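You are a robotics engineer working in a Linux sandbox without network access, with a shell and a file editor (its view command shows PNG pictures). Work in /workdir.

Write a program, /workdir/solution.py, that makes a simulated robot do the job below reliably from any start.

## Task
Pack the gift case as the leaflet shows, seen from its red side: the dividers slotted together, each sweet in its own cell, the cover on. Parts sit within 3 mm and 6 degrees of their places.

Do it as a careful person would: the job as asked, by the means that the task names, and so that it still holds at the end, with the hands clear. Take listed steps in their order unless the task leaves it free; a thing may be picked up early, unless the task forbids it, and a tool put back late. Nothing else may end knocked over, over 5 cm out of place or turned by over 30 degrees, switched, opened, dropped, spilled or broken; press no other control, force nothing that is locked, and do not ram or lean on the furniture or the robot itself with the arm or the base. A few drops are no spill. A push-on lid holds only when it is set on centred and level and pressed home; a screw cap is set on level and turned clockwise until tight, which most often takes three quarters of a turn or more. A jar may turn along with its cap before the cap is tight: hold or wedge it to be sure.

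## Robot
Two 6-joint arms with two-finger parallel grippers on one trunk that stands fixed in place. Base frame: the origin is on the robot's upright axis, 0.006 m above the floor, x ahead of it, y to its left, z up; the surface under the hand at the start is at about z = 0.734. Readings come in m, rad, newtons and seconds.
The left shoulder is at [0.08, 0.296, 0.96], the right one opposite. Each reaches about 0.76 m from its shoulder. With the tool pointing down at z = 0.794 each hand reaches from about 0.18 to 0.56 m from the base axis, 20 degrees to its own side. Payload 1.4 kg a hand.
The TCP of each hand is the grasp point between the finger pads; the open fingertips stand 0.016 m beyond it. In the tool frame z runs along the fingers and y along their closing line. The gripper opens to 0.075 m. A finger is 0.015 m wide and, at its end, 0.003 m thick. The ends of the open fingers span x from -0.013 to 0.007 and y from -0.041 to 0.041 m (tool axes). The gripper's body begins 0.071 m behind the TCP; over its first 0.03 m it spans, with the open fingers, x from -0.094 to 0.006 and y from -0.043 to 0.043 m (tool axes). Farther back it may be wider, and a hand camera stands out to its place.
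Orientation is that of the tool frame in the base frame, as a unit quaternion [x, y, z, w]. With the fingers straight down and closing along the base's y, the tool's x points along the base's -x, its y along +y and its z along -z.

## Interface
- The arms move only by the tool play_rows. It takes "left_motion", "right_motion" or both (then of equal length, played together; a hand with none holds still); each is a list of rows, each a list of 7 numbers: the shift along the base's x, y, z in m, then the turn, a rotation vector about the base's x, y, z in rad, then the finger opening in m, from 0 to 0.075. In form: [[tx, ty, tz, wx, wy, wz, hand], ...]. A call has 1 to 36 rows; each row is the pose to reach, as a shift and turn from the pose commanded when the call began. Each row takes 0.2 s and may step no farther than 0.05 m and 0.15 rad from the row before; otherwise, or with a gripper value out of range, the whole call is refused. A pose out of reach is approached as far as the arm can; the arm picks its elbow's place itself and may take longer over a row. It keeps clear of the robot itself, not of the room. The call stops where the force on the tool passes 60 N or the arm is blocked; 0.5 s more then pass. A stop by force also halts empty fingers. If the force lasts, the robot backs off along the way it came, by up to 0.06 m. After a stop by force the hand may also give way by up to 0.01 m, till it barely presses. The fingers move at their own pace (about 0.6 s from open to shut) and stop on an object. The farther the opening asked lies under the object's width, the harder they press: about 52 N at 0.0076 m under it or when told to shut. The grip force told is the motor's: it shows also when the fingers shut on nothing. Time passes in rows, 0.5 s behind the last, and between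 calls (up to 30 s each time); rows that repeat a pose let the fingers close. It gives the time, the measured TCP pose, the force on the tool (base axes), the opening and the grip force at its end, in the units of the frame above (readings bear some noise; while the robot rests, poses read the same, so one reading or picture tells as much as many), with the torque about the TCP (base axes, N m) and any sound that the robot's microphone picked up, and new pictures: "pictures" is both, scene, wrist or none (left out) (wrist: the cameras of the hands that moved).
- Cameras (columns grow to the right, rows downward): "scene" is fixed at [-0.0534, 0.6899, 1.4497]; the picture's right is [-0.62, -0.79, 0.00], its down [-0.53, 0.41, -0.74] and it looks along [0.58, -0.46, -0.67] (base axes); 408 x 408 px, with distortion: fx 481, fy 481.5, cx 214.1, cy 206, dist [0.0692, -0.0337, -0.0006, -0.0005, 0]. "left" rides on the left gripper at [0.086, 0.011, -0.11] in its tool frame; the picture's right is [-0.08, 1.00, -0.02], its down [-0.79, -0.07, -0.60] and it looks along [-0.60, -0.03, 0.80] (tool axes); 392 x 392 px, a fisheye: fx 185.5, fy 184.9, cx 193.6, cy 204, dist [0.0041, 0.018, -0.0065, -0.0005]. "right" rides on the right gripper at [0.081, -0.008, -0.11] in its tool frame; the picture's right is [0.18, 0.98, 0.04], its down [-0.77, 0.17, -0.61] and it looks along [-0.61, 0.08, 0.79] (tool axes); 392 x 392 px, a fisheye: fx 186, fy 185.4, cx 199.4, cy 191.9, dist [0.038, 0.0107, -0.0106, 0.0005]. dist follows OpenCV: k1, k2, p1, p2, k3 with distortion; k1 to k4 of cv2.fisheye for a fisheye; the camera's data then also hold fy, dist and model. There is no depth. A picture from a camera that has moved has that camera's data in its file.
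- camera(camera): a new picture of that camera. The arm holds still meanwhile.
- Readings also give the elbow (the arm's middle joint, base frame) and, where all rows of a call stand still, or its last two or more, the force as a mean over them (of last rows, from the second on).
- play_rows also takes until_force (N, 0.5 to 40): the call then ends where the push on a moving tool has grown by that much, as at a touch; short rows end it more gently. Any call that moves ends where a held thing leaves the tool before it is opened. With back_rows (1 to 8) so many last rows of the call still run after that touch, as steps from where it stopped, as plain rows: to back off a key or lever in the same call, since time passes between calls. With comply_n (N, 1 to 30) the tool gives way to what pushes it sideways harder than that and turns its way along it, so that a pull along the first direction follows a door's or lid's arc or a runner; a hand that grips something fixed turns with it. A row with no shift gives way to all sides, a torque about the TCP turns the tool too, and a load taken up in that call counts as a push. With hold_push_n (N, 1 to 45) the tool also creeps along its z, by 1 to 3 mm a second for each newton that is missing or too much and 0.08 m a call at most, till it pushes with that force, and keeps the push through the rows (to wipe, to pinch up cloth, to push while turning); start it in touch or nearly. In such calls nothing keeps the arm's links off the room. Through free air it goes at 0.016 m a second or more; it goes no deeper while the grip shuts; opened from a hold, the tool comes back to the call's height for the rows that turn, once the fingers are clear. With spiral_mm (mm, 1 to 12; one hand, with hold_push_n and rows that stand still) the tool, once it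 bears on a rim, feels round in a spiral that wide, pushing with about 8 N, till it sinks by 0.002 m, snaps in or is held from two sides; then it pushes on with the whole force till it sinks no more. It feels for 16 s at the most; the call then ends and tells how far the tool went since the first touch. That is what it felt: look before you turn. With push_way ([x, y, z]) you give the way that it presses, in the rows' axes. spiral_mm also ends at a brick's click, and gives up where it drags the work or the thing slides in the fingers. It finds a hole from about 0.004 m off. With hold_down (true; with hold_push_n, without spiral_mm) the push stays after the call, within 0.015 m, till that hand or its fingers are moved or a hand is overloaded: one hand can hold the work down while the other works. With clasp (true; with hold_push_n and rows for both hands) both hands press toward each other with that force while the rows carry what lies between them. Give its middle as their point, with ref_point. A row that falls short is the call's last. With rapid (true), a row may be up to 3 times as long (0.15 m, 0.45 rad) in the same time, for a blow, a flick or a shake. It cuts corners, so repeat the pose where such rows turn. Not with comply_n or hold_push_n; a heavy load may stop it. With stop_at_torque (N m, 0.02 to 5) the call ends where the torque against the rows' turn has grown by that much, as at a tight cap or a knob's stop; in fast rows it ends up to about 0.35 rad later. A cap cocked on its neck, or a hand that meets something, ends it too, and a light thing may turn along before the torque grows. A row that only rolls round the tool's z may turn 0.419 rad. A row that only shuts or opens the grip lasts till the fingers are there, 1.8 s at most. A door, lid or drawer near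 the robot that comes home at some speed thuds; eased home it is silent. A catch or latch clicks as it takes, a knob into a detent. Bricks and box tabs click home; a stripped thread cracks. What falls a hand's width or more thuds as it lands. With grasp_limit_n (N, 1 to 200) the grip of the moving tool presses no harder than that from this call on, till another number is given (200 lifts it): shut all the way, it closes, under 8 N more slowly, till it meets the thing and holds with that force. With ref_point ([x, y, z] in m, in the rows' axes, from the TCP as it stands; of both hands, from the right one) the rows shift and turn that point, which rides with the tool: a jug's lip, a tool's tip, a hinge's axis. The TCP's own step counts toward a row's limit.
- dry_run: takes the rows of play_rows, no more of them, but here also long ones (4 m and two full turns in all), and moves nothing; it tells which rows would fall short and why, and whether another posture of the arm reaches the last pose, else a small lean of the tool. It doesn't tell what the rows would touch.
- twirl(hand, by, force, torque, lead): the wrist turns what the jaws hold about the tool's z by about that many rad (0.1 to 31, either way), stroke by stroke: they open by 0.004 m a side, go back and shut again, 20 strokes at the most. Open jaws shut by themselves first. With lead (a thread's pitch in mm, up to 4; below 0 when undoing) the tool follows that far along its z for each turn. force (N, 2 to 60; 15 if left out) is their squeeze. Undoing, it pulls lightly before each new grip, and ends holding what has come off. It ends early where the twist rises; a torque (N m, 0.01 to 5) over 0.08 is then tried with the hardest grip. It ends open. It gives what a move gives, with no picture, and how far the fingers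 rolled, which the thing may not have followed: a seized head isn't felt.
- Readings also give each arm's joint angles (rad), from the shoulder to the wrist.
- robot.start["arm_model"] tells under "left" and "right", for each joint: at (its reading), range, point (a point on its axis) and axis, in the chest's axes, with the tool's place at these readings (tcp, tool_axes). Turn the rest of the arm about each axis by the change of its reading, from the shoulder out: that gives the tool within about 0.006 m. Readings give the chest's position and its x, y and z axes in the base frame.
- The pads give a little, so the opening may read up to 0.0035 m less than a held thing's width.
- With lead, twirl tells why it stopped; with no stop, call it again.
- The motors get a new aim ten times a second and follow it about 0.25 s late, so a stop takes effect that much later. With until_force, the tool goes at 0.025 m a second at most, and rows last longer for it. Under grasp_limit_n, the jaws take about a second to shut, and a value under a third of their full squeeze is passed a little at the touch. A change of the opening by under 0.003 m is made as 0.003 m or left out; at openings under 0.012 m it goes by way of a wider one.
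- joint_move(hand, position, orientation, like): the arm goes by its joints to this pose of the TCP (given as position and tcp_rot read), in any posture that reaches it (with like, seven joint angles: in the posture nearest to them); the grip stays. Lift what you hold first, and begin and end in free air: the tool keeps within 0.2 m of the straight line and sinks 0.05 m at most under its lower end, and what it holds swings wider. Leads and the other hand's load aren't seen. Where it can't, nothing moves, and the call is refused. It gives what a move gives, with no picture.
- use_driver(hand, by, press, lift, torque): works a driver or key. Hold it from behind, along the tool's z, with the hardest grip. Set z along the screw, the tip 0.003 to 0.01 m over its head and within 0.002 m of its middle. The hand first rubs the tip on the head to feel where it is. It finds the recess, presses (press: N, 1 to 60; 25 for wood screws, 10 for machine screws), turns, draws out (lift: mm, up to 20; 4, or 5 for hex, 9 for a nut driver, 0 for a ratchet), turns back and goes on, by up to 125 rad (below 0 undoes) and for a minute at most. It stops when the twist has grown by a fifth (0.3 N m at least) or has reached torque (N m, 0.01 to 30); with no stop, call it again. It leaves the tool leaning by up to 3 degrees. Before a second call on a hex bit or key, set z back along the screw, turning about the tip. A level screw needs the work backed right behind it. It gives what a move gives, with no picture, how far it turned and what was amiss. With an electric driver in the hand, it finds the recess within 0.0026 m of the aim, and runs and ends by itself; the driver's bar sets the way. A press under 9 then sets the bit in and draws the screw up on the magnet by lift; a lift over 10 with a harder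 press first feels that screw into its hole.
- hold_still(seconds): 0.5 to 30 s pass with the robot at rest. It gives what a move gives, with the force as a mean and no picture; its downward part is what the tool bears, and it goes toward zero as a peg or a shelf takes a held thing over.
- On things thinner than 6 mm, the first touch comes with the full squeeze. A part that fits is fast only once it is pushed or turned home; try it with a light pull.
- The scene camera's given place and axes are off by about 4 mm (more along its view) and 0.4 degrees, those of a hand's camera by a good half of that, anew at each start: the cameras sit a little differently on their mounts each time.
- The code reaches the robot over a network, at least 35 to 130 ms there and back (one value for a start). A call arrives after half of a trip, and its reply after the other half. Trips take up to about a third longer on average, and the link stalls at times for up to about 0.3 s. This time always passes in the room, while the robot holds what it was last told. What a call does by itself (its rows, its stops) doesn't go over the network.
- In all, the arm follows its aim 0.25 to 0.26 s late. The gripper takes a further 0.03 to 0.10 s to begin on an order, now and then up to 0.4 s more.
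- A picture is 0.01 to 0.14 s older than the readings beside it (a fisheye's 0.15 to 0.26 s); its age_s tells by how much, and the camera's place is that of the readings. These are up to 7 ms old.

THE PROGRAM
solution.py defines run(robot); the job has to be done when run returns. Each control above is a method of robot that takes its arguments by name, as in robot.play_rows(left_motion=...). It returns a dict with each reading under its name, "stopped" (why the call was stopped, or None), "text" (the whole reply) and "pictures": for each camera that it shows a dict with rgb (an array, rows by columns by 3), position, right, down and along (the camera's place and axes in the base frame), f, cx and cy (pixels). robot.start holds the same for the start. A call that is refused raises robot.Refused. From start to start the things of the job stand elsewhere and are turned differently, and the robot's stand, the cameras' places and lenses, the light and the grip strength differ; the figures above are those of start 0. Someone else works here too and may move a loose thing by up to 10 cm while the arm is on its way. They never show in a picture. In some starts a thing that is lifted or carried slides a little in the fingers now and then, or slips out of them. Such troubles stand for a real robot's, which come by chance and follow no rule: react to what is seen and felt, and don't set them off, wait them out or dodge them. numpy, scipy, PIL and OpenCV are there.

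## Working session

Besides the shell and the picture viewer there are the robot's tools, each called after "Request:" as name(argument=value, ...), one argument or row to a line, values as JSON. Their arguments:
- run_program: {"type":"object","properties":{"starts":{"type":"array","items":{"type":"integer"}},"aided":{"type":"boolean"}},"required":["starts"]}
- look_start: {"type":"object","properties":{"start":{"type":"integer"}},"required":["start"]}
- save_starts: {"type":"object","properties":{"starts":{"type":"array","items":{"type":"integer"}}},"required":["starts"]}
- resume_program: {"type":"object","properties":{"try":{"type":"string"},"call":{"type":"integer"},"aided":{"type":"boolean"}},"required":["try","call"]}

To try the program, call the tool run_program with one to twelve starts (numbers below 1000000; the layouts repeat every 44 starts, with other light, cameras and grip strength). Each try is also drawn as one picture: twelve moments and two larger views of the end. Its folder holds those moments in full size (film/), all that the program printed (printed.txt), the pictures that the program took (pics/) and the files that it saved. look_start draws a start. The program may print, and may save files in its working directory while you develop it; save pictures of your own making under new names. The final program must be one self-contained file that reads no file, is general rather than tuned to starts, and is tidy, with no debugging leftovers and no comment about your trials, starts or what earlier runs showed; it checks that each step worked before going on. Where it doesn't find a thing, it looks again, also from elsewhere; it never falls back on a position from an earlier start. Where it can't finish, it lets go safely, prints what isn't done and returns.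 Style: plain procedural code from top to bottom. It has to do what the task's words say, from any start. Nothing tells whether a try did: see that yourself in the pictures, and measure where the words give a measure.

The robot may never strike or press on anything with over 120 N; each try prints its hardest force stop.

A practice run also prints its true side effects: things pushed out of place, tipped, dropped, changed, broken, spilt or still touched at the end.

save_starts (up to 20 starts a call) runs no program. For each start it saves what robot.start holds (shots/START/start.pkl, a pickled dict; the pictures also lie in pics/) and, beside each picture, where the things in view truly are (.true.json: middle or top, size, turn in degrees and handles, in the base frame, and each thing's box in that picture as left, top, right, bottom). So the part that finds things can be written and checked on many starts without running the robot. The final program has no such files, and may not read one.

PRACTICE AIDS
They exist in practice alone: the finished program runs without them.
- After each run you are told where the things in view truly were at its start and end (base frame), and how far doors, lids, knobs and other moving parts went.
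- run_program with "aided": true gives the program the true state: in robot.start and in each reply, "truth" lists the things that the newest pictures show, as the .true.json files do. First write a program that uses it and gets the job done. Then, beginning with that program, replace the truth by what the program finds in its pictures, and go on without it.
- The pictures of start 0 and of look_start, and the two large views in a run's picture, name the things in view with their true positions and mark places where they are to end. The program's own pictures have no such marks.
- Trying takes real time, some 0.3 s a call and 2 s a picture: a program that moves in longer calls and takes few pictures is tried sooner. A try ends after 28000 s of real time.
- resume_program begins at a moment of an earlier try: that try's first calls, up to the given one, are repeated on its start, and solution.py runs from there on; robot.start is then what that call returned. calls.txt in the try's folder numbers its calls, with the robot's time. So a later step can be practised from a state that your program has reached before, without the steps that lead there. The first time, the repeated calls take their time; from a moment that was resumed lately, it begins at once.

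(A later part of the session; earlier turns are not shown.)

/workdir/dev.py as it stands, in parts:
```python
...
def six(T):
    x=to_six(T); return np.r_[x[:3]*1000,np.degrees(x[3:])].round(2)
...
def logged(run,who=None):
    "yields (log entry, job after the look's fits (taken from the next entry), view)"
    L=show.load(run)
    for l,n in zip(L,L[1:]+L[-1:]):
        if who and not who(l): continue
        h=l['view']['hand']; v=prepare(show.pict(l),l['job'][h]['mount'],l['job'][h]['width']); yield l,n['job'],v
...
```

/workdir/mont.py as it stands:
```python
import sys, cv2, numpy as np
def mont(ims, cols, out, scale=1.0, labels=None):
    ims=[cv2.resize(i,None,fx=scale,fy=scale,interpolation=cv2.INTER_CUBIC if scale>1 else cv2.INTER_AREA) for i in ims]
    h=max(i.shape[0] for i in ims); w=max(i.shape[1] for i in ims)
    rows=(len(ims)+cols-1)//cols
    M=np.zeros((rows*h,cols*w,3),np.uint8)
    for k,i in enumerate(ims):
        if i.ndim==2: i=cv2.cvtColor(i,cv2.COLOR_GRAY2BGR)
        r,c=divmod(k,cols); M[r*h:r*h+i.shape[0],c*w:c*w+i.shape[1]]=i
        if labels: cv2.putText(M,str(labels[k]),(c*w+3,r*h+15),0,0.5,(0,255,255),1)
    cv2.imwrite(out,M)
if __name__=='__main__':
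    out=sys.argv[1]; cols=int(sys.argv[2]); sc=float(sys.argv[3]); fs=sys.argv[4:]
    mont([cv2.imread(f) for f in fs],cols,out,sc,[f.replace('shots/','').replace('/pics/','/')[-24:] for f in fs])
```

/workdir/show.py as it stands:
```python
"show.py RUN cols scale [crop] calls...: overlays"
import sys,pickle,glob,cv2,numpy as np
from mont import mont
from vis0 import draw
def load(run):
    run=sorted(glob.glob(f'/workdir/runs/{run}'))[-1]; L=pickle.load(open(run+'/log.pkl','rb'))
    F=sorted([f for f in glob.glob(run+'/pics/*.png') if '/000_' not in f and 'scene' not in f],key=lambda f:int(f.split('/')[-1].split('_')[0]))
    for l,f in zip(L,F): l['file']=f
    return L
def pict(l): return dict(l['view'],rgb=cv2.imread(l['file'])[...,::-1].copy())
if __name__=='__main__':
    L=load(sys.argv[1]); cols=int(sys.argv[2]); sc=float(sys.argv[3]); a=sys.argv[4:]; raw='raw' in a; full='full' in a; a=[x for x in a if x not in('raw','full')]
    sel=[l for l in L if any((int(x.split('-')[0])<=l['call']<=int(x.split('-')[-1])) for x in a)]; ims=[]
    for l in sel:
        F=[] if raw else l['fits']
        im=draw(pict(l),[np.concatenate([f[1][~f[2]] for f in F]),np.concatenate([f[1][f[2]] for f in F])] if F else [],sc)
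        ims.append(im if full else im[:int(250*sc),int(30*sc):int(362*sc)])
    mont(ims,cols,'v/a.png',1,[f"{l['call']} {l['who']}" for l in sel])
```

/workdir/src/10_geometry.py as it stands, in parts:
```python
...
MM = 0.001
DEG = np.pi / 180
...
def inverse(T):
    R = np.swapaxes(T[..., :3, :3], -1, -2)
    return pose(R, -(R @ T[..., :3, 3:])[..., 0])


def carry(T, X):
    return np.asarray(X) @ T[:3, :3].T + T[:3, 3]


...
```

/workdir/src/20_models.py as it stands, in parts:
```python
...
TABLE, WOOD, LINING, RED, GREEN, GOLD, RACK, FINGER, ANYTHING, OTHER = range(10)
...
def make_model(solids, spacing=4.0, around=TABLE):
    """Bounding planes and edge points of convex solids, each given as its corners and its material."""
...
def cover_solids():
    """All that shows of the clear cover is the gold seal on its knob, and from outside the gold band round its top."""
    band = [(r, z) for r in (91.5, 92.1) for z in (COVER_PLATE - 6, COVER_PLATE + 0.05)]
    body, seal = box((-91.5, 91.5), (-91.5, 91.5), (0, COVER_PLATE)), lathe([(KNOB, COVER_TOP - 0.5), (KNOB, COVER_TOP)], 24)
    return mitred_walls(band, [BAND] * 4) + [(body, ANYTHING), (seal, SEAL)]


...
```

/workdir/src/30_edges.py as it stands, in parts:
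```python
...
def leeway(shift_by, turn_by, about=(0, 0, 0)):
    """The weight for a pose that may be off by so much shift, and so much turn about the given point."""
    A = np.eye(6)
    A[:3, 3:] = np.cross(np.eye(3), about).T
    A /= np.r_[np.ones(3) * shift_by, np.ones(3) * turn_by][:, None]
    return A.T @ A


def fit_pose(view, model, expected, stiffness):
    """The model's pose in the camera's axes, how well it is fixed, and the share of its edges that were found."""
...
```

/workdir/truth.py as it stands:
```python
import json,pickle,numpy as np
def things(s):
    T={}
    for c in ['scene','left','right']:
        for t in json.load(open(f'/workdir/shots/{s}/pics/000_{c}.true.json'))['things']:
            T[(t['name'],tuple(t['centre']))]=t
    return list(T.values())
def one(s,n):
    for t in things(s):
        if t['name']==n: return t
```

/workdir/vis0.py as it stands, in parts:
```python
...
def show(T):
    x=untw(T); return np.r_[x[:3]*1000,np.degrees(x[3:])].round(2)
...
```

View /workdir/v/a.png

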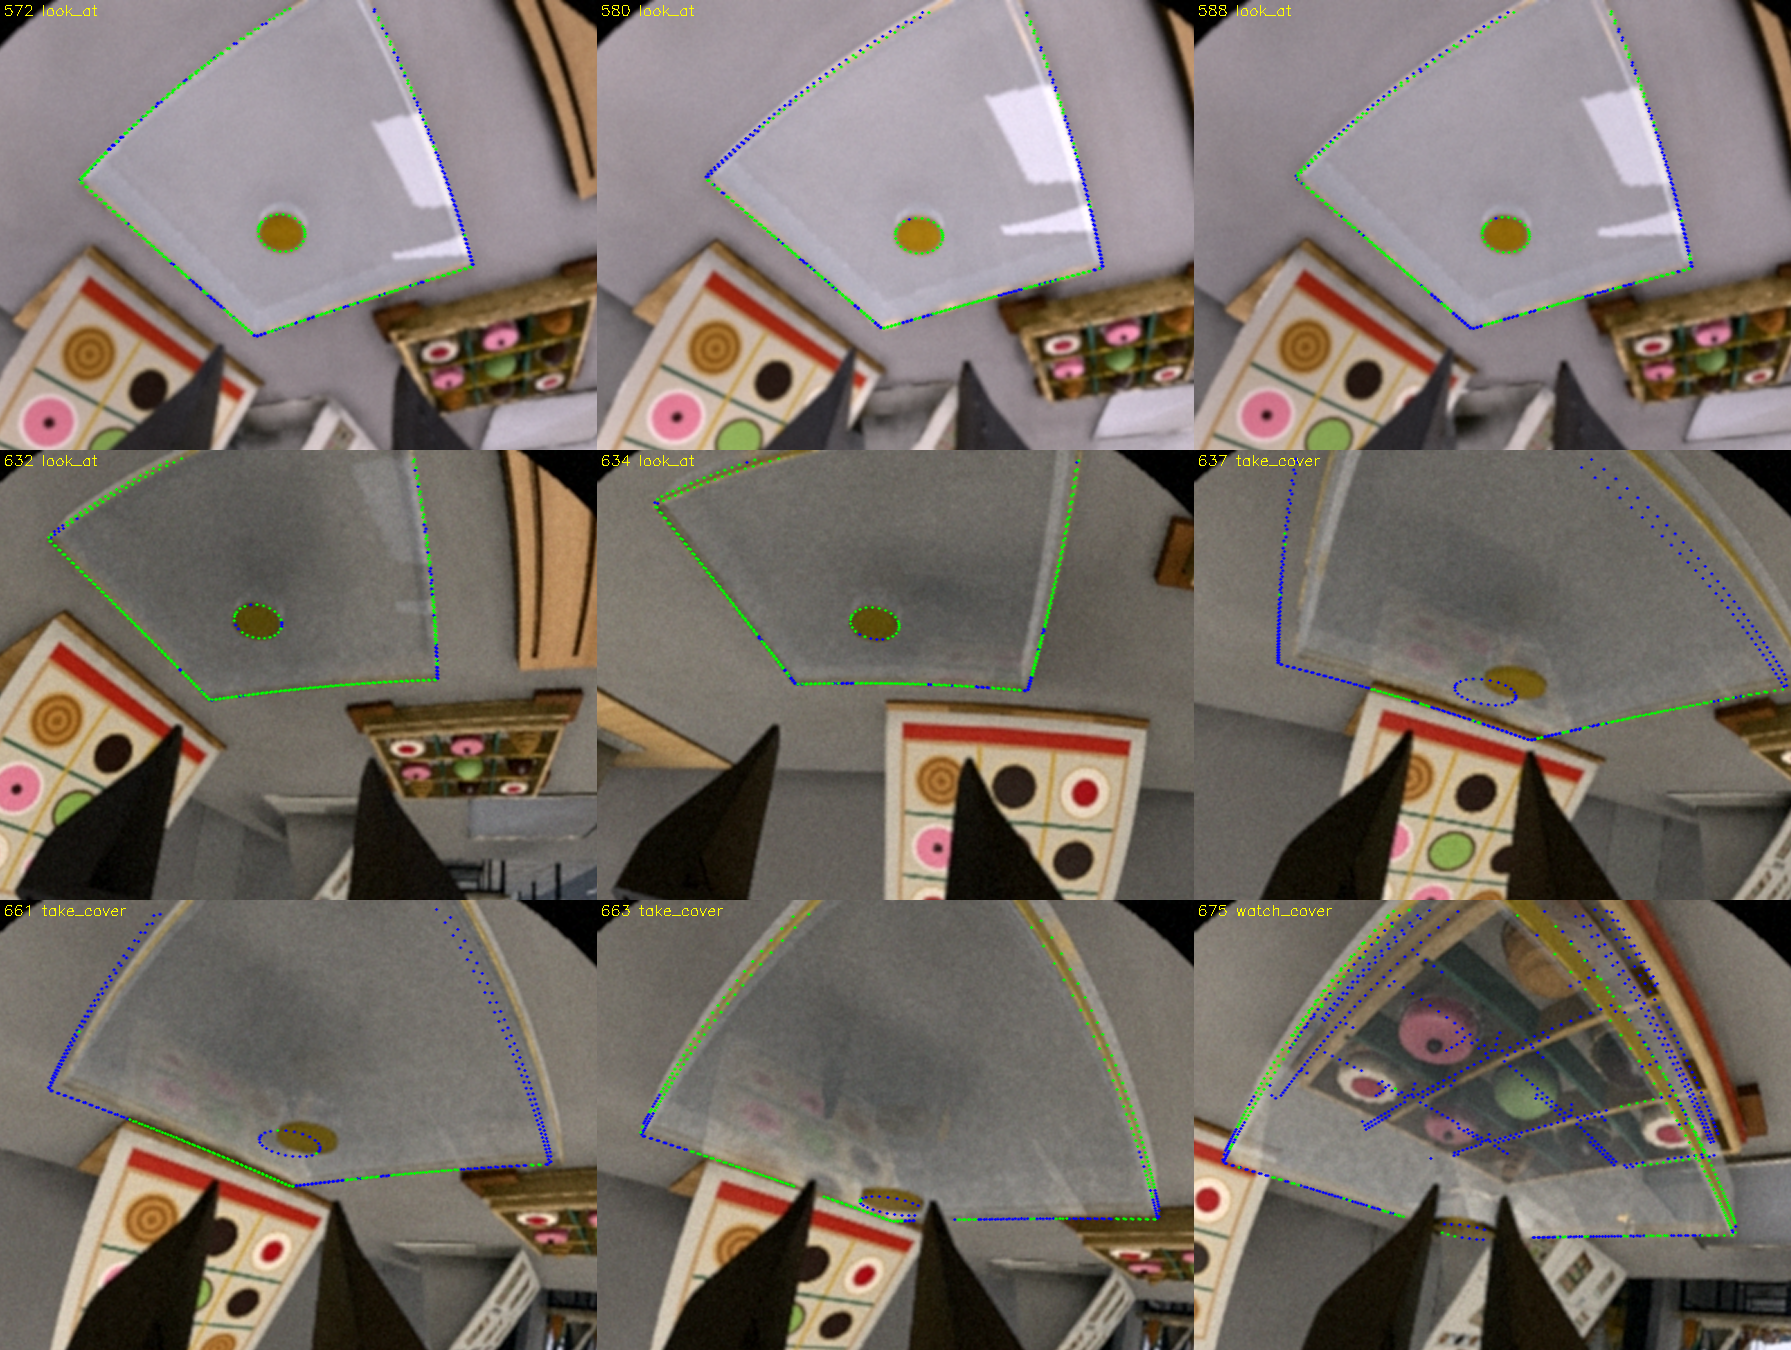

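```bash
cd /workdir && cat dbg.py res.py dev.py; cat src/65_survey.py
```

```text
import pickle, copy, sys, time
np.set_printoptions(precision=2, suppress=True, linewidth=220)
DLOG = []; DMOV = []; DTXT = []; DSTATE = {"call": 0, "truth": {}, "t0": time.process_time()}
def SIX(T): return (to_six(T) * [1000, 1000, 1000, 57.3, 57.3, 57.3]).round(2)
def SAY(*a): DTXT.append(f'[{DSTATE["call"]}] ' + " ".join(f"{x:.4g}" if isinstance(x, float) else str(x) for x in a))
def DEBUG(job, *a):
    who = sys._getframe(1).f_code.co_name
    if who == "play":
        h, r, aim = a; f = sys._getframe(2); names = []
        while f and len(names) < 2: names.append(f.f_code.co_name); f = f.f_back
        DMOV.append((h, job[h]["joints"], joints_for(job[h]["links"], aim)[0], r[h + "_ft_force"], r[h + "_ft_torque"]))
        SAY("  mv", h[0], "<".join(names), (tool_pose(job, h)[:3, 3] * 1000).round(1), "lag", ((read_pose(r, h) - aim)[:3, 3] * 1000).round(1), ((job[h]["joints"] - joints_for(job[h]["links"], aim)[0]) * 1000).round().astype(int), "F", r[h + "_ft_force"], "w", r[h + "_grip_width"], r[h + "_gripper_force"], r["stopped"] or "", *[l for l in r["text"].split("\n") if not l.startswith(("left", "right", "chest", "clock", "truth"))])
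    elif who == "look":
        v = a[0]
        DLOG.append(dict(call=DSTATE["call"], who=sys._getframe(2).f_code.co_name, view={k: x for k, x in v.items() if k not in ("image", "looks", "free", "rgb")}, job=copy.deepcopy({k: x for k, x in job.items() if k not in ("robot", "views")}), truth=DSTATE.get("last"), fits=[]))
    elif len(a) == 4 and isinstance(a[1], dict) and "share" in a[1]:
        v, f, T0, thing = a
        SAY("  fit", thing, round(float(f["share"]), 2), len(f.get("near", [])), SIX(inverse(T0) @ f["pose"]))
        if "edges" in f and DLOG: DLOG[-1]["fits"].append((thing, project(v, carry(f["pose"], f["edges"]["points"])).astype(np.float32), f["near"] > 0.2, f["pose"], T0))
    else: SAY(*a)
class Spy:
    def __init__(s, r): s.r = r; s.start = r.start; s.Refused = r.Refused; s.note(r.start)
    def note(s, r):
        if r.get("truth"):
            DSTATE["last"] = r["truth"]
            for n in {t["name"] for t in r["truth"]}: DSTATE["truth"][n] = [t for t in r["truth"] if t["name"] == n]
    def __getattr__(s, n):
        def f(**k):
            DSTATE["call"] += 1; r = getattr(s.r, n)(**k); s.note(r); return r
        return f
_run = run
def run(robot):
    try: _run(Spy(robot))
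    finally:
        SAY("cpu", time.process_time() - DSTATE["t0"])
        open("dbg.txt", "w").write("\n".join(DTXT) + "\n"); pickle.dump(DLOG, open("log.pkl", "wb")); pickle.dump(DMOV, open("mov.pkl", "wb"))
def RESUME(robot,run,call):
    import pickle
    L=pickle.load(open(f'/workdir/runs/{run}/log.pkl','rb')); job=[l for l in L if l['call']==call][0]['job']; job['robot']=robot
    for l in L:
        if l['call']<=call and l['truth']: robot.note({'truth':l['truth']})
    for h in HANDS: job[h].setdefault('holding',job[h]['opening']==0)
    DSTATE['call']=call
    return job
def FINE(name):
    t=min(DSTATE['truth'][name],key=lambda t:abs(INCASE(t)).max()); c=TRUE('gift case')
    return INCASE(t).round(1),round(float(wrap(t['yaw']-c['yaw'],90)),1),t['tilt'],((np.array(t['foot_top_z'])-c['foot_top_z'][0])/(c['size'][0]/184)).round(1),(np.array(c['centre'])*1000).round(1)
import glob,pickle,sys,time
for f in sorted(glob.glob('/workdir/src/[0-9]*.py')): exec(compile(open(f).read(),f,'exec'))
from mont import mont
from vis0 import draw
import truth as TR
def DEBUG(job,*a):
    if isinstance(a[0],str): print(*a)
np.set_printoptions(precision=3,suppress=True,linewidth=200)
def rd(r,h): return pose(Rotation.from_quat(r[h+'_tcp_rot']).as_matrix(),r[h+'_position'])
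def six(T):
    x=to_six(T); return np.r_[x[:3]*1000,np.degrees(x[3:])].round(2)
SC=[0.9571,0.9341,0.9761,0.9617,1.0319,1.069,1.0237,1.0637,0.9329,1.0431,0.9376,1.0615,1.0421,1.0503,0.9457,1.0236,0.9888,0.9281,0.9271,1.0584,0.9296,1.069,1.0428,0.9534,1.0373,0.9841,0.9406,0.9434,0.9816,0.9608,0.9764,1.0319,0.9728,1.032,1.0468,0.9279,0.969,1.0434,1.056,0.9691,1.0299,0.9483,1.0616,0.9457]
def true_pose(t): return shift(t['centre'][0],t['centre'][1],t['foot_top_z'][0])@spin('z',(t['yaw']+90)*DEG)
def overlay(view,fit,sc=2):
    if 'edges' not in fit: return draw(view,[],sc)
    e=fit['edges']; uv=project(view,carry(fit['pose'],e['points'])); return draw(view,[uv[fit['near']<=0.2],uv[fit['near']>0.2]],sc)
def point_jac(builder,g,size,spacing=4.0):
    "model and d points / d g (by nearest neighbour on a small change)"
    from scipy.spatial import cKDTree
    m=make_model(builder(g),spacing,AROUND); J=[]
    for k in range(len(g)):
        h=np.array(g,float); h[k]+=0.03
        P=make_model(builder(h),spacing,AROUND)['points']; d,i=cKDTree(P).query(m['points'])
        J.append(np.where(d[:,None]<1e-4,(P[i]-m['points'])/0.03,0))
    return m,np.stack(J,-1),cKDTree(m['points'])
def bundle(builder,g,sig,views,reaches=(4,3,2,2,2),spacing=4.0,st=leeway(0.01,0.1)):
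    "views: list of [view,T,size(,T0)]"
    g=np.array(g,float); g0=g.copy(); n=len(g)
    for reach in reaches:
        cache={}; H=np.diag(1/np.array(sig,float)**2); b=H@(g-g0); allm=[]
        for V in views:
            v,T,size=V[:3]; T0=V[3] if len(V)>3 else T
            if size not in cache: cache[size]=point_jac(builder,g,size,spacing)
            m,JG,tree=cache[size]
            e=visible_edges(v,m,T); e=chosen(e,e['alone']); J=edge_slopes(v,e,T); place,merit=edge_candidates(v,e,T,reach,2); pr=to_six(inverse(T)@T0)
            x=settle(np.zeros((1,6)),J,place,merit,st,pr,[reach*0.4]*5)[0][0]; V[1]=T@from_six(x)
            miss=(J@x)[:,None]-place; near=merit*np.exp(-0.5*(miss/(reach*0.4))**2); k=near.argmax(1); i=np.arange(len(k)); miss=miss[i,k]; w=near[i,k]/(near[i,k]+0.3)*0.1/(reach*0.2)**2
            J=np.c_[np.einsum('ni,nig->ng',J[:,:3],JG[tree.query(e['points'])[1]]),J]
            A=J.T@(J*w[:,None]); c=J.T@(w*miss); K=A[:n,n:]@np.linalg.inv(A[n:,n:]+st)
            H+=A[:n,:n]-K@A[n:,:n]; b+=c[:n]-K@(c[n:]+st@(x-pr)); allm.append(miss[near[i,k]>0.1])
        g-=1.2*np.linalg.solve(H,b)
    print(g.round(2),np.median(abs(np.concatenate(allm))).round(3),"sd",np.sqrt(np.diag(np.linalg.inv(H))).round(2))
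    return g
def load_views(run,h=None):
    S,LOG=pickle.load(open(f'/workdir/runs/{run}/log.pkl','rb')); out=[]
    for l in LOG:
        if l[1]=='scene' or (h and l[1]!=h): continue
        p=l[2]['pictures'][l[1]]; M=inverse(rd(l[3],l[1]))@camera_pose(p)
        v=prepare(p,M,l[3][l[1]+'_grip_width']); v.update(M=M,C=camera_pose(p),hand=l[1],log=l); out.append(v)
    return out
def rectify(v,T,o,a,b,w,h,px):
    "plane o + a*u + b*v in model axes, mm"
    uu,vv=np.meshgrid(np.arange(-w*px,w*px+1)/px,np.arange(-h*px,h*px+1)/px)
    X=(np.array(o)+uu[...,None]*a+vv[...,None]*np.array(b))*MM
    return np.ascontiguousarray(sample(v['rgb'],project(v,carry(T,X)),cv2.INTER_CUBIC)[...,::-1])
import show
def logged(run,who=None):
    "yields (log entry, job after the look's fits (taken from the next entry), view)"
    L=show.load(run)
    for l,n in zip(L,L[1:]+L[-1:]):
        if who and not who(l): continue
        h=l['view']['hand']; v=prepare(show.pict(l),l['job'][h]['mount'],l['job'][h]['width']); yield l,n['job'],v
KINDS={'bee':BEEHIVE,'pun':PUNCH,'jam':JAM,'rum':RUM,'mar':MARZIPAN}
def true_case(L,upto):
    c=[t for l in L if l['call']<=upto for t in (l['truth'] or []) if t['name']=='gift case'][-1]
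    return true_pose(c),c['size'][0]/184
# ---------------------------------------------------------------- getting to know the scene

# Poses high over the table, from which the cameras take in all that the arms can reach: hand, x, y, yaw and pitch.
LOOKOUTS = [("left", 0.42, 0.3, 0, 0), ("left", 0.45, 0.33, 0, 28), ("right", 0.44, -0.03, 10, 18),
            ("right", 0.42, -0.3, 0, 0), ("right", 0.45, -0.33, 0, 28), ("left", 0.44, 0.05, -10, 18)]


def look_round(job, turned=0.0):
    views = []
    for hand in HANDS:
        park(job, hand)
    for hand, x, y, yaw, pitch in LOOKOUTS:
        travel(job, hand, shift(x, y, 1.0) @ pointing(yaw * DEG + turned, pitch * DEG), opening=0.075)
        views.append(look(job, hand))
    return views


def look_at(job, hand, point, distance, swing=0.0, slant=16):
    make_way(job, hand)
    travel(job, hand, viewpoint(job, hand, point, distance, swing, slant))
    return look(job, hand)


def best_eye(job, hand, point):
    """This hand, unless it is too far away to look down on a point and the other one is clearly nearer."""
    away = {one: np.linalg.norm((point - job[one]["links"]["root"])[:2]) for one in HANDS}
    return min(HANDS, key=lambda one: max(away[one], 0.5) + 0.04 * (one != hand))


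def calibrate_mount(job, hand, views):
    """Finds where the camera truly sits from the fingertips, which alone stay sharp in the mean of its pictures."""
    own, mount = [view for view in views if view["hand"] == hand], job[hand]["mount"]
    mean = prepare(dict(own[0], rgb=np.mean([view["rgb"] for view in own], 0)))
    fingers = make_model(fingertip_solids(job[hand]["width"] / MM), 1.5, ANYTHING)
    fit = fit_pose(mean, fingers, inverse(mount), leeway(2.5 * MM, 0.15 * DEG, mount[:3, 3]))
    DEBUG(job, "mount", fit["share"], SIX(fit["pose"] @ mount))
    if fit["share"] > 0.4:
        job[hand]["mount"] = inverse(fit["pose"])


def rack_model(job):
    standing = [placed(divider_solids(material), slot_pose(slot)) for slot, material in job["racked"].items()]
    return make_model(sum(standing, rack_solids()))


def case_and_dividers(job):
    seated = [DIVIDER_SEATS[number] for number in job["packed"]]
    return sum((placed(divider_solids(material), seat) for material, seat in seated), case_solids())


def case_and_contents(job):
    feet = [within(job, "case", shift(*sweet["point"]))[:3, 3] for sweet in job["sweets"] if in_case(job, sweet["point"])]
    return case_and_dividers(job) + [(lathe([(19, 0), (19, 26)], 8) + foot, OTHER) for foot in feet]


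def case_model(job):
    return make_model(case_and_contents(job))


def in_case(job, point):
    return abs(within(job, "case", shift(*point))[:2, 3]).max() < CASE_OUTER


def find(job, views, thing, model, **where):
    """Searches the views for the case or the rack, and tells whether its model fits at one of the likeliest places."""
    for score, x, y, yaw in search(job, views, thing, most=2, **where):
        DEBUG(job, "find", thing, score, x, y, yaw)
        if score > 0.45:
            suppose(job, thing, [x, y, 0, yaw], [0.012, 0.012, 0, 4 * DEG])
            if any(locate(job, view, thing, model, 0.45) for view in by_steepness(job, views, thing_pose(job, thing)[:3, 3])[:2]):
                return True
    return False


def find_case(job, view):
    """Searches a view for the case, then checks from near by with both arms, which also shows their errors and its red side."""
    before, views = {key: job[key].copy() for key in ("state", "doubt")}, []
    if find(job, [view], "case", case_model(job)):
        for hand in HANDS:
            for distance, swing in ((0.27, 0), (0.19, 1), (0.19, -1)):
                view = look_at(job, hand, thing_pose(job, "case")[:3, 3], distance, swing)
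                views += [view] * locate(job, view, "case", case_model(job))
    if len(views) < 4:
        job.update(before)
        return False
    strip = box([1 - CASE_OUTER], range(-55, 56, 5), [CASE_STEP - 1]) * mm(job)
    sides = np.array([carry(on(job, "case", spin("z", k * np.pi / 2)), strip) for k in range(4)])
    redness = sum(likeness(sample(view["looks"], pixels(job, view, sides)), "red").mean(1) for view in views)
    DEBUG(job, "red", redness)
    job["state"][SLOT["case"] + 3] += redness.argmax() * np.pi / 2
    return True


def steepness(job, view, point):
    """The sine of the angle at which a view looks down on a point, or 0 if the point is hidden there."""
    free = sample(view["free"], pixels(job, view, point + lathe([(0, 20), (12, 20)], 4) * MM))
    return free.min() * unit(eye_pose(job, view)[:3, 3] - point)[2]


def by_steepness(job, views, point):
    return sorted(views, key=lambda view: -steepness(job, view, point))


def read_order(job):
    """Looks out over the table, this way and that, until the packing card can be read."""
    for hand, side in (("right", 1), ("left", -1)):
        make_way(job, hand)
        for y, yaw, pitch in ((-0.03, 5, 58), (-0.15, -10, 55), (0.05, 25, 55), (-0.25, 0, 45), (-0.3, -30, 55)):
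            travel(job, hand, shift(0.5, side * y, 1.0) @ pointing(side * yaw * DEG, pitch * DEG))
            order = read_card(look(job, hand))
            if order is not None:
                return order
    raise Trouble("the packing card can't be read")


def note_sweets(job, views, **where):
    """Finds again the sweets that are lost, and the loose ones that should show; any that is missing stays lost."""
    for sweet in job["sweets"]:
        searched = not where or abs(sweet["point"] - where["centre"])[:2].max() < where["reach"] - 0.01
        if searched and not in_case(job, sweet["point"]):
            sweet["lost"] |= max(steepness(job, view, sweet["point"]) for view in views) > 0.6
    known = [sweet["point"] for sweet in job["sweets"] if not sweet["lost"]]
    for kind in {sweet["kind"] for sweet in job["sweets"] if sweet["lost"]}:
        sweets = [sweet for sweet in job["sweets"] if sweet["lost"] and sweet["kind"] == kind]
        places = search(job, views, kind, most=4, **where)
        merits = np.full((len(sweets), len(places) + len(sweets)), 0.25)
        for merit, sweet in zip(merits, sweets):
            gaps = np.array([np.linalg.norm(places[:, 1:3] - point[:2], axis=1) for point in [sweet["point"], *known, *sweet["not at"]]])
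            unlikely = np.interp(gaps[0], [0.012, 0.018, 0.2, 0.3], [0, 0.15, 0.2, 0.45])
            merit[:len(places)] = (places[:, 0] - unlikely) * (gaps[1:] > 0.03).all(0)
        for sweet, k in zip(sweets, linear_sum_assignment(-merits)[1]):
            if k < len(places):
                DEBUG(job, "sweet", kind, places[k, 0], (places[k, 1:3] - sweet["point"][:2]) / MM)
                sweet["point"][:2], sweet["lost"] = places[k, 1:3], False


def survey(job):
    """Finds all the parts and the packing order."""
    job.update(packed=set(), sweets=[], racked={}, visited=[])
    views = look_round(job)
    for hand in HANDS:
        calibrate_mount(job, hand, views)
    for turned in (0.4, -0.4, None):
        if any(find_case(job, view) for view in views[::-1]):
            break
        if turned is None:
            raise Trouble("the case is not to be found")
        views = look_round(job, turned)
    job["order"] = read_order(job)
    table = job["state"][SLOT["table"]]
    tray = np.median([search(job, views, kind)[0, 1:3] for kind in SYMBOLS], 0)
    job["sweets"] = [{"kind": kind, "point": np.r_[tray, table + TRAY_FLOOR * mm(job)], "lost": True, "not at": [], "cell": None}
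                     for kind in job["order"].ravel()]
    note_sweets(job, views)
    _, x, y, yaw = search(job, views, "rack")[0]
    suppose(job, "rack", [x, y, 0, yaw], [0.012, 0.012, 0, 4 * DEG])
    job["cover"] = np.r_[search(job, views, "cover")[0, 1:3], table]
```

```bash
cd /workdir && cat > t42.py <<'E'
from dev import *
from multiprocessing import Pool
def one(run):
    out=[]
    model=make_model(cover_solids(),4,ANYTHING)
    for l,after,v in logged(run,lambda l:l['who']=='take_cover'):
        job=l['job']
        if not l['fits']: continue
        T0=l['fits'][0][4]; s=f"{run} {l['call']} {v['hand'][0]} old {l['fits'][0][2].mean():.2f} {six(inverse(T0)@l['fits'][0][3])[:3].round(1)}"
        for a,b in((4,1.0),):
            f=fit_pose(v,model,T0,leeway(a*MM,b*DEG,[0,0,0.047])); seal=f['edges']['points'][:,2]>0.04
            D=inverse(T0)@f['pose']; d=carry(D,np.array([0,0,0.047]))-[0,0,0.047]
            s+=f" | {f['share']:.2f} seal {(f['near'][seal]>0.2).mean():.2f} {(d*1000).round(1)} {six(D)[3:].round(1)}"
        out.append(s)
    return out
runs=[r.split('/')[-1] for p in sys.argv[1:] for r in sorted(glob.glob('runs/'+p+'*'))]
with Pool(4) as P:
    for o in P.map(one,runs): 
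        if o: print('\n'.join(o[:4]))
E
nproc; python3 t42.py 048 055
```

```text
2
048_start12 769 r old 0.66 [-0.6 -1.7  0.1] | 0.66 seal 0.77 [-0.5 -1.5  0.2] [-0.2  0.1 -0.2]
048_start12 771 r old 0.62 [ 0.3 -0.2  0. ] | 0.63 seal 0.65 [ 0.2 -0.3  0. ] [ 0.2 -0.1  0.1]
048_start13 632 r old 0.63 [ 0.6 -2.6  0.3] | 0.65 seal 0.69 [ 0.8 -3.1  0.1] [ 0.6  0.2 -0.4]
048_start13 634 r old 0.81 [-0.1 -1.8 -0.1] | 0.80 seal 0.65 [-0.4 -2.3 -0.2] [ 0.6 -0.4 -0. ]
048_start15 607 r old 0.83 [ 1.  -0.5  0.6] | 0.82 seal 0.70 [ 0.7 -0.7  0.7] [ 0.1 -0.5  0.3]
048_start15 609 r old 0.89 [ 0.2 -0.   0.3] | 0.89 seal 0.69 [-0.  -0.2  0.3] [ 0.2 -0.3  0.2]
048_start16 1417 r old 0.73 [ 0.7 -0.8  0.5] | 0.72 seal 0.73 [ 0.7 -1.   0.6] [ 0.3  0.  -0.1]
048_start16 1419 r old 0.64 [-0.1 -0.4  1. ] | 0.65 seal 0.65 [-0.2 -1.2  1.1] [0.9 0.2 0.1]
048_start22 768 r old 0.77 [ 1.3 -2.4 -1.2] | 0.77 seal 0.69 [ 1.5 -2.2 -1.2] [-0.1  0.2 -0.3]
048_start22 770 r old 0.79 [-0.1 -0.2 -0.6] | 0.79 seal 0.65 [-0.3 -0.4 -0.6] [ 0.3 -0.3 -0. ]
048_start23 728 r old 0.88 [-1.2 -0.5 -1.1] | 0.88 seal 0.58 [-1.1 -0.5 -1.1] [-0.1  0.2  0.2]
048_start23 730 r old 0.86 [-0.1  0.1  0.2] | 0.86 seal 0.69 [-0.3  0.2  0.2] [-0.1 -0.3  0.1]
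048_start26 965 r old 0.72 [ 1.2  0.  -0.5] | 0.77 seal 0.78 [ 0.4 -0.   0.4] [ 0.1 -1.5  0.1]
048_start26 967 r old 0.87 [-0.4  0.2  1.6] | 0.88 seal 0.74 [-0.8  0.1  1.6] [ 0.1 -0.5  0. ]
048_start28 730 r old 0.81 [-0.3  0.9 -1.1] | 0.82 seal 0.96 [-1.4  0.8 -1.5] [ 0.  -1.6  0.1]
048_start28 732 r old 0.71 [-0.6  0.2 -0.2] | 0.72 seal 0.81 [-0.5  0.1 -0.1] [0.2 0.2 0.1]
048_start3 750 r old 0.90 [ 0.4  1.  -0.4] | 0.90 seal 0.59 [ 0.7  1.1 -0.4] [-0.1  0.4  0.4]
048_start3 752 r old 0.87 [0.1 0.5 0.1] | 0.88 seal 0.58 [0.1 0.6 0.1] [-0.1  0.   0.1]
055_start16 917 r old 0.60 [ 0.2  0.1 -0.6] | 0.62 seal 0.78 [ 0.3 -0.2 -0.6] [0.4 0.1 0.3]
055_start16 919 r old 0.71 [0.  0.  1.6] | 0.71 seal 0.65 [-0.1 -0.6  1.7] [0.8 0.  0.1]
055_start17 832 r old 0.84 [-0.9 -0.3 -0.2] | 0.85 seal 0.78 [-0.8  0.1 -0.1] [-0.6  0.2  0. ]
055_start17 834 r old 0.78 [-0.6 -0.7 -0.1] | 0.79 seal 0.73 [-0.6 -0.5 -0.1] [-0.3  0.1 -0.1]
055_start19 890 r old 0.85 [-3.5 -1.2 -0.9] | 0.84 seal 0.59 [-3.4 -1.3 -0.9] [0.  0.2 0.1]
055_start19 892 r old 0.79 [-0.7  0.1 -0.3] | 0.79 seal 0.69 [-0.8 -0.2 -0.4] [ 0.2 -0.2  0. ]
055_start29 577 r old 0.29 [3.6 1.1 1.6] | 0.31 seal 0.00 [-2.9  0.2  4.8] [ 0.8 -0.6  0.4]
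055_start29 585 r old 0.28 [3.2 0.8 2.3] | 0.30 seal 0.00 [-0.2  0.4  4.6] [ 0.6 -0.3  0.1]
055_start29 593 r old 0.29 [3.6 1.1 1.5] | 0.33 seal 0.00 [-1.   0.4  4.2] [ 1.  -0.4 -0.1]
055_start29 601 r old 0.27 [3.3 1.  1.5] | 0.30 seal 0.00 [-1.8  0.4  4.5] [ 0.6 -0.3 -0.2]
055_start31 600 r old 0.84 [ 0.7 -0.4  0. ] | 0.84 seal 0.56 [ 0.7 -0.3  0. ] [-0.1  0.   0.2]
055_start31 602 r old 0.78 [-0.4  0.   0.4] | 0.78 seal 0.54 [-0.3 -0.   0.3] [0.1 0.2 0.2]
055_start32 1165 r old 0.94 [ 0.4 -1.4 -1.1] | 0.93 seal 0.70 [ 0.1 -1.5 -1.1] [ 0.  -0.4 -0.3]
055_start32 1167 r old 0.92 [ 0.3 -0.8 -0.2] | 0.92 seal 0.44 [ 0.4 -0.7 -0.2] [-0.2  0.2  0. ]
055_start33 800 r old 0.47 [ 0.7 -0.5  0.5] | 0.47 seal 0.46 [ 0.6 -0.7  0.5] [ 0.1 -0.2  0.2]
055_start33 802 r old 0.33 [-0.7  1.3  1.1] | 0.33 seal 0.00 [-1.2  2.3  1.4] [-0.1 -0.1 -0.1]
055_start33 866 l old 0.75 [ 1.2  0.1 -0.9] | 0.88 seal 0.52 [ 2.4 -1.   1.9] [0.2 2.9 0.8]
055_start33 868 l old 0.71 [ 0.8  0.2 -0.2] | 0.87 seal 0.66 [ 1.5 -2.   3.5] [0.7 2.9 0.4]
055_start35 637 r old 0.24 [-4.4  0.3 -2.7] | 0.53 seal 0.07 [-5.4  8.4 -6.8] [-0.2  0.6  0.6]
055_start35 645 r old 0.25 [-3.   0.3 -2.7] | 0.51 seal 0.14 [-5.1  5.9 -7.4] [0.9 0.3 0.4]
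055_start35 653 r old 0.25 [-3.6 -0.1 -2.1] | 0.72 seal 0.69 [-11.7   7.2  -5.3] [ 0.1 -0.7  0.7]
055_start35 661 r old 0.31 [-3.6  0.8 -2.3] | 0.42 seal 0.00 [-0.2  5.6 -3.8] [-0.6  0.3  0.5]
055_start38 789 r old 0.78 [1.6 0.4 1.3] | 0.78 seal 0.72 [1.4 0.5 1.3] [-0.2 -0.1  0.4]
055_start38 791 r old 0.67 [0.1 0.5 0.2] | 0.67 seal 0.66 [0.  0.3 0.2] [ 0.2 -0.1  0.3]
055_start39 999 r old 0.69 [-2.1 -0.5 -1. ] | 0.69 seal 0.65 [-1.9 -1.  -0.9] [0.4 0.4 0.4]
055_start39 1001 r old 0.65 [-0.4 -1.1 -0.3] | 0.65 seal 0.42 [-0.6 -1.6 -0.2] [ 0.5 -0.1  0.3]
055_start6 616 r old 0.91 [-0.2  0.8 -0.2] | 0.91 seal 0.71 [-0.2  0.9 -0.3] [-0.1  0.1  0.1]
055_start6 618 r old 0.84 [ 0.3 -0.5 -0.1] | 0.86 seal 0.57 [ 0.1 -0.3 -0.2] [-0.2 -0.2 -0. ]
```

```bash
cd /workdir && cat > t43.py <<'E'
from dev import *
for run in sys.argv[1:]:
    L=show.load(run); n=0
    for l in L:
        if l['view']['hand']!='right' or not l['fits']: continue
        j=l['job']; s=j['state'][18:36]; n+=1
        if n>14: break
        print(l['call'],l['who'],'q',np.degrees(l['view']['joints']).round(),'base',(s[:3]*1000).round(1),np.degrees(s[3:6]).round(1),'off',np.degrees(s[6:12]).round(1),[(f[0],round(f[2].mean(),2),six(inverse(f[4])@f[3]).round(1).tolist()) for f in l['fits']][:1])
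E
python3 t43.py 055_start29 055_start35 055_start31 | sed 's/  */ /g; s/np.float64//g'; grep mount runs/055_start{29,35,31}/dbg.txt
```

```text
24 look_at q [46. 56. 43. 58. 91. 1.] base [0. 0. 0.] [0. 0. 0.] off [0. 0. 0. 0. 0. 0.] [('case', (0.8), [19.6, 38.8, 28.3, 6.9, -3.6, -2.5])]
26 look_at q [ 41. 67. 32. 57. 61. -54.] base [ 3.3 1.3 -3.4] [-0.3 0.2 -0. ] off [-0. 0.7 0.5 5.6 1.3 -3.2] [('case', (0.27), [1.8, 1.6, -0.4, 0.7, -0.6, 0.3])]
28 look_at q [ 53. 69. 31. 54. 124. 63.] base [ 3.3 1.3 -3.4] [-0.3 0.2 -0. ] off [-0. 0.7 0.5 5.6 1.3 -3.2] [('case', (0.69), [4.2, 5.7, -1.2, 0.5, -0.0, -0.3])]
572 look_at q [ 19. 64. 28. 61. 74. -34.] base [-0.9 -1.8 -4.4] [-0.3 0.6 0.1] off [ 0.1 1.3 0.6 4.7 1.7 -3.3] [('item', (0.65), [1.8, 2.1, -2.6, -0.6, -0.5, -1.3])]
574 look_at q [ 23. 59. 42. 48. 110. 43.] base [ 3.8 -2.2 -2.6] [-0.3 -0.1 0.2] off [ 0.2 1.5 0.7 5.2 1.2 -2.8] [('item', (0.63), [-6.1, 0.9, -1.4, 0.2, 0.0, -0.2])]
577 take_cover q [ 16. 53. 66. 25. 74. -22.] base [ 5. -3. -3.4] [-0.5 -0.2 0.2] off [ 0.3 1.4 0.3 5.7 1.2 -2.6] [('item', (0.29), [3.6, 1.1, 1.6, 0.3, -0.6, -0.1])]
580 look_at q [ 16. 58. 42. 50. 71. -35.] base [ 5. -3. -3.4] [-0.5 -0.2 0.2] off [ 0.3 1.4 0.3 5.7 1.2 -2.6] [('item', (0.54), [-1.6, -0.5, 0.3, -0.2, 0.0, 0.5])]
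582 look_at q [ 23. 57. 46. 46. 110. 43.] base [ 5.3 -2.6 -3.3] [-0.4 -0.2 0.2] off [ 0.3 1.4 0.3 5.8 1.1 -2.6] [('item', (0.69), [-2.9, -0.4, -0.8, 0.1, 0.2, -0.1])]
585 take_cover q [ 16. 52. 67. 24. 74. -22.] base [ 5.6 -2.9 -3.5] [-0.5 -0.2 0.3] off [ 0.3 1.4 0.2 5.9 1.1 -2.5] [('item', (0.28), [3.2, 0.8, 2.3, 0.3, -0.8, -0.0])]
588 look_at q [ 17. 56. 46. 48. 71. -35.] base [ 5.6 -2.9 -3.5] [-0.5 -0.2 0.3] off [ 0.3 1.4 0.2 5.9 1.1 -2.5] [('item', (0.58), [0.6, 1.6, -0.9, -0.0, -0.0, 0.6])]
590 look_at q [ 22. 65. 29. 58. 107. 43.] base [ 5.6 -3.1 -3.4] [-0.5 -0.3 0.3] off [ 0.3 1.4 0.2 5.8 1.1 -2.5] [('item', (0.71), [7.3, -0.9, 0.6, 0.1, -0.1, -0.2])]
593 take_cover q [ 16. 53. 66. 25. 74. -22.] base [ 5. -2.4 -4.2] [-0.4 -0.3 0.2] off [ 0.2 1.5 -0.3 6.3 1.1 -2.7] [('item', (0.29), [3.6, 1.1, 1.5, 0.5, -0.7, -0.2])]
596 look_at q [ 17. 55. 47. 48. 71. -35.] base [ 5. -2.4 -4.2] [-0.4 -0.3 0.2] off [ 0.2 1.5 -0.3 6.3 1.1 -2.7] [('item', (0.5), [-0.0, 1.5, -0.9, -0.0, 0.1, 0.6])]
598 look_at q [ 22. 65. 29. 58. 107. 43.] base [ 4.9 -2.5 -4.1] [-0.4 -0.3 0.2] off [ 0.2 1.6 -0.3 6.2 1.1 -2.7] [('item', (0.65), [6.8, -1.3, 0.8, 0.2, -0.1, -0.1])]
25 look_at q [45. 64. 26. 61. 90. 0.] base [0. 0. 0.] [0. 0. 0.] off [0. 0. 0. 0. 0. 0.] [('case', (0.76), [22.6, 15.0, 28.3, 3.8, -3.6, -2.6])]
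27 look_at q [ 42. 66. 37. 41. 73. -24.] base [ 1.7 2.9 -3.6] [-0.2 0.2 0. ] off [ 0.1 0.6 0.4 3.9 -0.5 -2.3] [('case', (0.88), [-5.1, 5.6, -4.0, 0.0, 0.2, 0.3])]
29 look_at q [ 49. 69. 31. 43. 109. 30.] base [ 3.6 0.8 -1.7] [-0.8 -0.2 -0.1] off [-0.2 0.7 0.5 3.7 -1.5 -2.8] [('case', (0.93), [-1.5, 1.9, 0.2, -0.4, 0.3, 0.0])]
632 look_at q [ 18. 61. 37. 54. 69. -37.] base [ 3. -0.2 -3.7] [-0.8 -0.5 -0. ] off [-0.1 0.7 0.4 3.7 -1.3 -2. ] [('item', (0.85), [-2.6, -2.0, 1.7, -0.2, -0.5, 1.1])]
634 look_at q [ 27. 63. 34. 51. 115. 41.] base [ 4.8 0.6 -3.2] [-0.5 -0.6 0. ] off [-0. 0.8 0.5 3.9 -1.2 -1.9] [('item', (0.84), [1.9, -2.6, 0.7, -0.2, 0.0, -0.1])]
637 take_cover q [20. 50. 74. 8. 88. -1.] base [ 4.9 0.5 -3.1] [-0.4 -0.6 0. ] off [ 0. 0.9 0.5 3.8 -1.1 -1.8] [('item', (0.24), [-4.4, 0.3, -2.7, -0.3, 0.5, 0.2])]
640 look_at q [ 16. 59. 41. 48. 66. -37.] base [ 4.9 0.5 -3.1] [-0.4 -0.6 0. ] off [ 0. 0.9 0.5 3.8 -1.1 -1.8] [('item', (0.85), [1.4, 1.0, -1.0, -0.3, 0.0, -1.0])]
642 look_at q [ 26. 62. 37. 50. 115. 41.] base [ 5.5 0.9 -2.7] [-0.3 -0.8 0. ] off [-0. 0.9 0.5 3.9 -1.2 -1.8] [('item', (0.94), [0.2, -1.4, -0.7, -0.2, 0.3, -0.0])]
645 take_cover q [21. 50. 74. 9. 88. -1.] base [ 5.8 0.6 -2.8] [-0.3 -0.8 0.1] off [ 0. 1. 0.5 3.8 -1.2 -1.7] [('item', (0.25), [-3.0, 0.3, -2.7, -0.3, 0.4, 0.2])]
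648 look_at q [ 16. 58. 43. 47. 66. -37.] base [ 5.8 0.6 -2.8] [-0.3 -0.8 0.1] off [ 0. 1. 0.5 3.8 -1.2 -1.7] [('item', (0.9), [0.4, 0.6, -0.5, -0.3, 0.0, 1.0])]
650 look_at q [ 26. 60. 39. 49. 115. 41.] base [ 6. 1. -2.6] [-0.3 -0.9 0. ] off [-0. 1. 0.5 3.9 -1.2 -1.7] [('item', (0.88), [0.6, -3.7, -1.7, -0.1, 0.2, -0.2])]
653 take_cover q [21. 50. 75. 8. 88. -1.] base [ 5.7 0.8 -2.3] [-0.3 -0.8 0.1] off [ 0. 1.1 0.4 3.8 -1.2 -1.7] [('item', (0.25), [-3.6, -0.1, -2.1, 0.1, 0.3, 0.2])]
656 look_at q [ 16. 57. 45. 45. 66. -37.] base [ 5.7 0.8 -2.3] [-0.3 -0.8 0.1] off [ 0. 1.1 0.4 3.8 -1.2 -1.7] [('item', (0.93), [2.1, 1.4, -2.1, -0.1, 0.2, -0.8])]
658 look_at q [ 26. 59. 43. 47. 115. 41.] base [ 5.6 0.7 -2.2] [-0.3 -0.9 0. ] off [-0. 1.1 0.4 3.8 -1.3 -1.7] [('item', (0.94), [-0.9, -0.5, -1.5, 0.2, 0.3, -0.1])]
25 look_at q [33. 58. 36. 74. 90. 0.] base [0. 0. 0.] [0. 0. 0.] off [0. 0. 0. 0. 0. 0.] [('case', (0.87), [1.4, 6.1, 3.0, -0.6, 0.2, -1.5])]
27 look_at q [ 37. 69. 29. 75. 81. -51.] base [-1.1 -4.8 -1.3] [ 0.1 -0. 0. ] off [-0.1 0. 0. -0.4 -0.6 -1.4] [('case', (0.89), [-0.4, 0.8, -0.2, 0.1, -0.2, 0.0])]
29 look_at q [ 33. 66. 36. 69. 104. 57.] base [-0.2 -4.7 -1.4] [ 0.1 -0.1 0. ] off [-0.1 -0. 0. -0.1 -0.7 -1.4] [('case', (0.93), [0.5, 1.2, -0.3, 0.1, 0.2, -0.1])]
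33 look_at q [ 3. 29. 96. 44. 91. 3.] base [-1. -5. -1.] [ 0. -0.1 0. ] off [-0.1 0. 0.1 -0.4 -0.7 -1.6] [('rack', (0.94), [-1.8, -1.2, -3.0, 0.0, 0.4, 1.8])]
35 reach_for q [ 15. 19. 117. 45. 86. -93.] base [-1.3 -6.1 -0.3] [-0.4 -0.2 -0. ] off [-0.1 0.2 0. -0.8 -1.1 -1.5] [('rack', (0.88), [-1.5, -0.8, 0.2, -0.3, -0.1, -0.1])]
37 reach_for q [ 15. 23. 121. 37. 86. -93.] base [-1.2 -5.6 -0.1] [-0.3 -0.2 -0. ] off [-0.2 0.3 -0.1 -0.7 -1.2 -1.9] [('rack', (0.95), [-0.1, -0.0, -0.5, -0.2, -0.3, -0.0])]
41 take_divider q [ 15. 26. 123. 32. 86. -94.] base [-1.3 -5.5 0.6] [-0.3 -0.1 -0. ] off [-0.2 0.4 -0. -0.8 -1.1 -1.9] [('rack', (0.93), [-0.3, 0.3, -0.6, -0.1, -0.2, 0.0])]
47 watch_divider q [ 24. 62. 47. 72. 95. 111.] base [-1.2 -5.5 1. ] [-0.3 -0.1 -0. ] off [-0.2 0.5 0.1 -0.9 -1.1 -1.9] [('held', (0.92), [-0.0, 0.4, -0.0, -0.1, 0.0, -0.3])]
63 look_at q [34. 63. 43. 59. 91. 3.] base [-1.3 -5.4 0.9] [-0.3 -0.1 -0. ] off [-0.2 0.5 0.1 -0.9 -1.1 -1.9] [('case', (0.84), [-2.0, 1.2, -1.3, -0.1, -0.1, 0.0])]
65 look_at q [ 33. 70. 27. 72. 74. -53.] base [-1. -5.4 0.7] [-0.3 -0.1 -0.1] off [-0.2 0.4 0. -0.8 -1.1 -1.9] [('case', (0.88), [0.1, 0.2, 0.7, 0.1, -0.2, -0.2])]
67 look_at q [ 36. 48. 73. 32. 106. 29.] base [-0.9 -5.4 0.8] [-0.3 -0.1 -0.1] off [-0.2 0.4 0.1 -0.8 -1.1 -1.9] [('case', (0.91), [-0.2, 0.3, 1.2, 0.1, 0.2, -0.2])]
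69 look_at q [ 3. 30. 97. 42. 91. 3.] base [-0.5 -5.7 0.6] [-0.4 -0.3 -0.1] off [-0.2 0.4 0.1 -0.7 -1.3 -2. ] [('rack', (0.94), [0.5, -0.1, 0.2, -0.1, 0.2, 2.2])]
71 reach_for q [ 6. 25. 108. 46. 95. 77.] base [-0.5 -5.6 0.7] [-0.4 -0.3 -0.1] off [-0.2 0.4 0.1 -0.8 -1.3 -1.9] [('rack', (0.84), [-1.0, 1.0, -0.3, 0.2, 0.5, -0.2])]
73 reach_for q [ 6. 30. 111. 39. 95. 78.] base [-0.5 -5.8 0.5] [-0.5 -0.3 -0.1] off [-0.2 0.3 0.1 -0.8 -1.3 -1.9] [('rack', (0.87), [-0.2, 1.1, -0.2, 0.1, 0.2, 0.0])]
runs/055_start29/dbg.txt:[14] mount 1 [ 1.43  0.88  2.92 -0.    0.02 -0.  ]
runs/055_start29/dbg.txt:[14] mount 1 [-1.25  1.47  0.4  -0.01 -0.02 -0.02]
runs/055_start35/dbg.txt:[14] mount 1 [-0.89 -1.22 -3.38  0.02 -0.01 -0.02]
runs/055_start35/dbg.txt:[14] mount 1 [ 1.04  1.44  0.06 -0.01  0.   -0.01]
runs/055_start31/dbg.txt:[14] mount 1 [ 0.48  0.88  2.25 -0.01  0.   -0.01]
runs/055_start31/dbg.txt:[14] mount 1 [ 0.17 -2.68  0.07  0.02 -0.    0.02]
```

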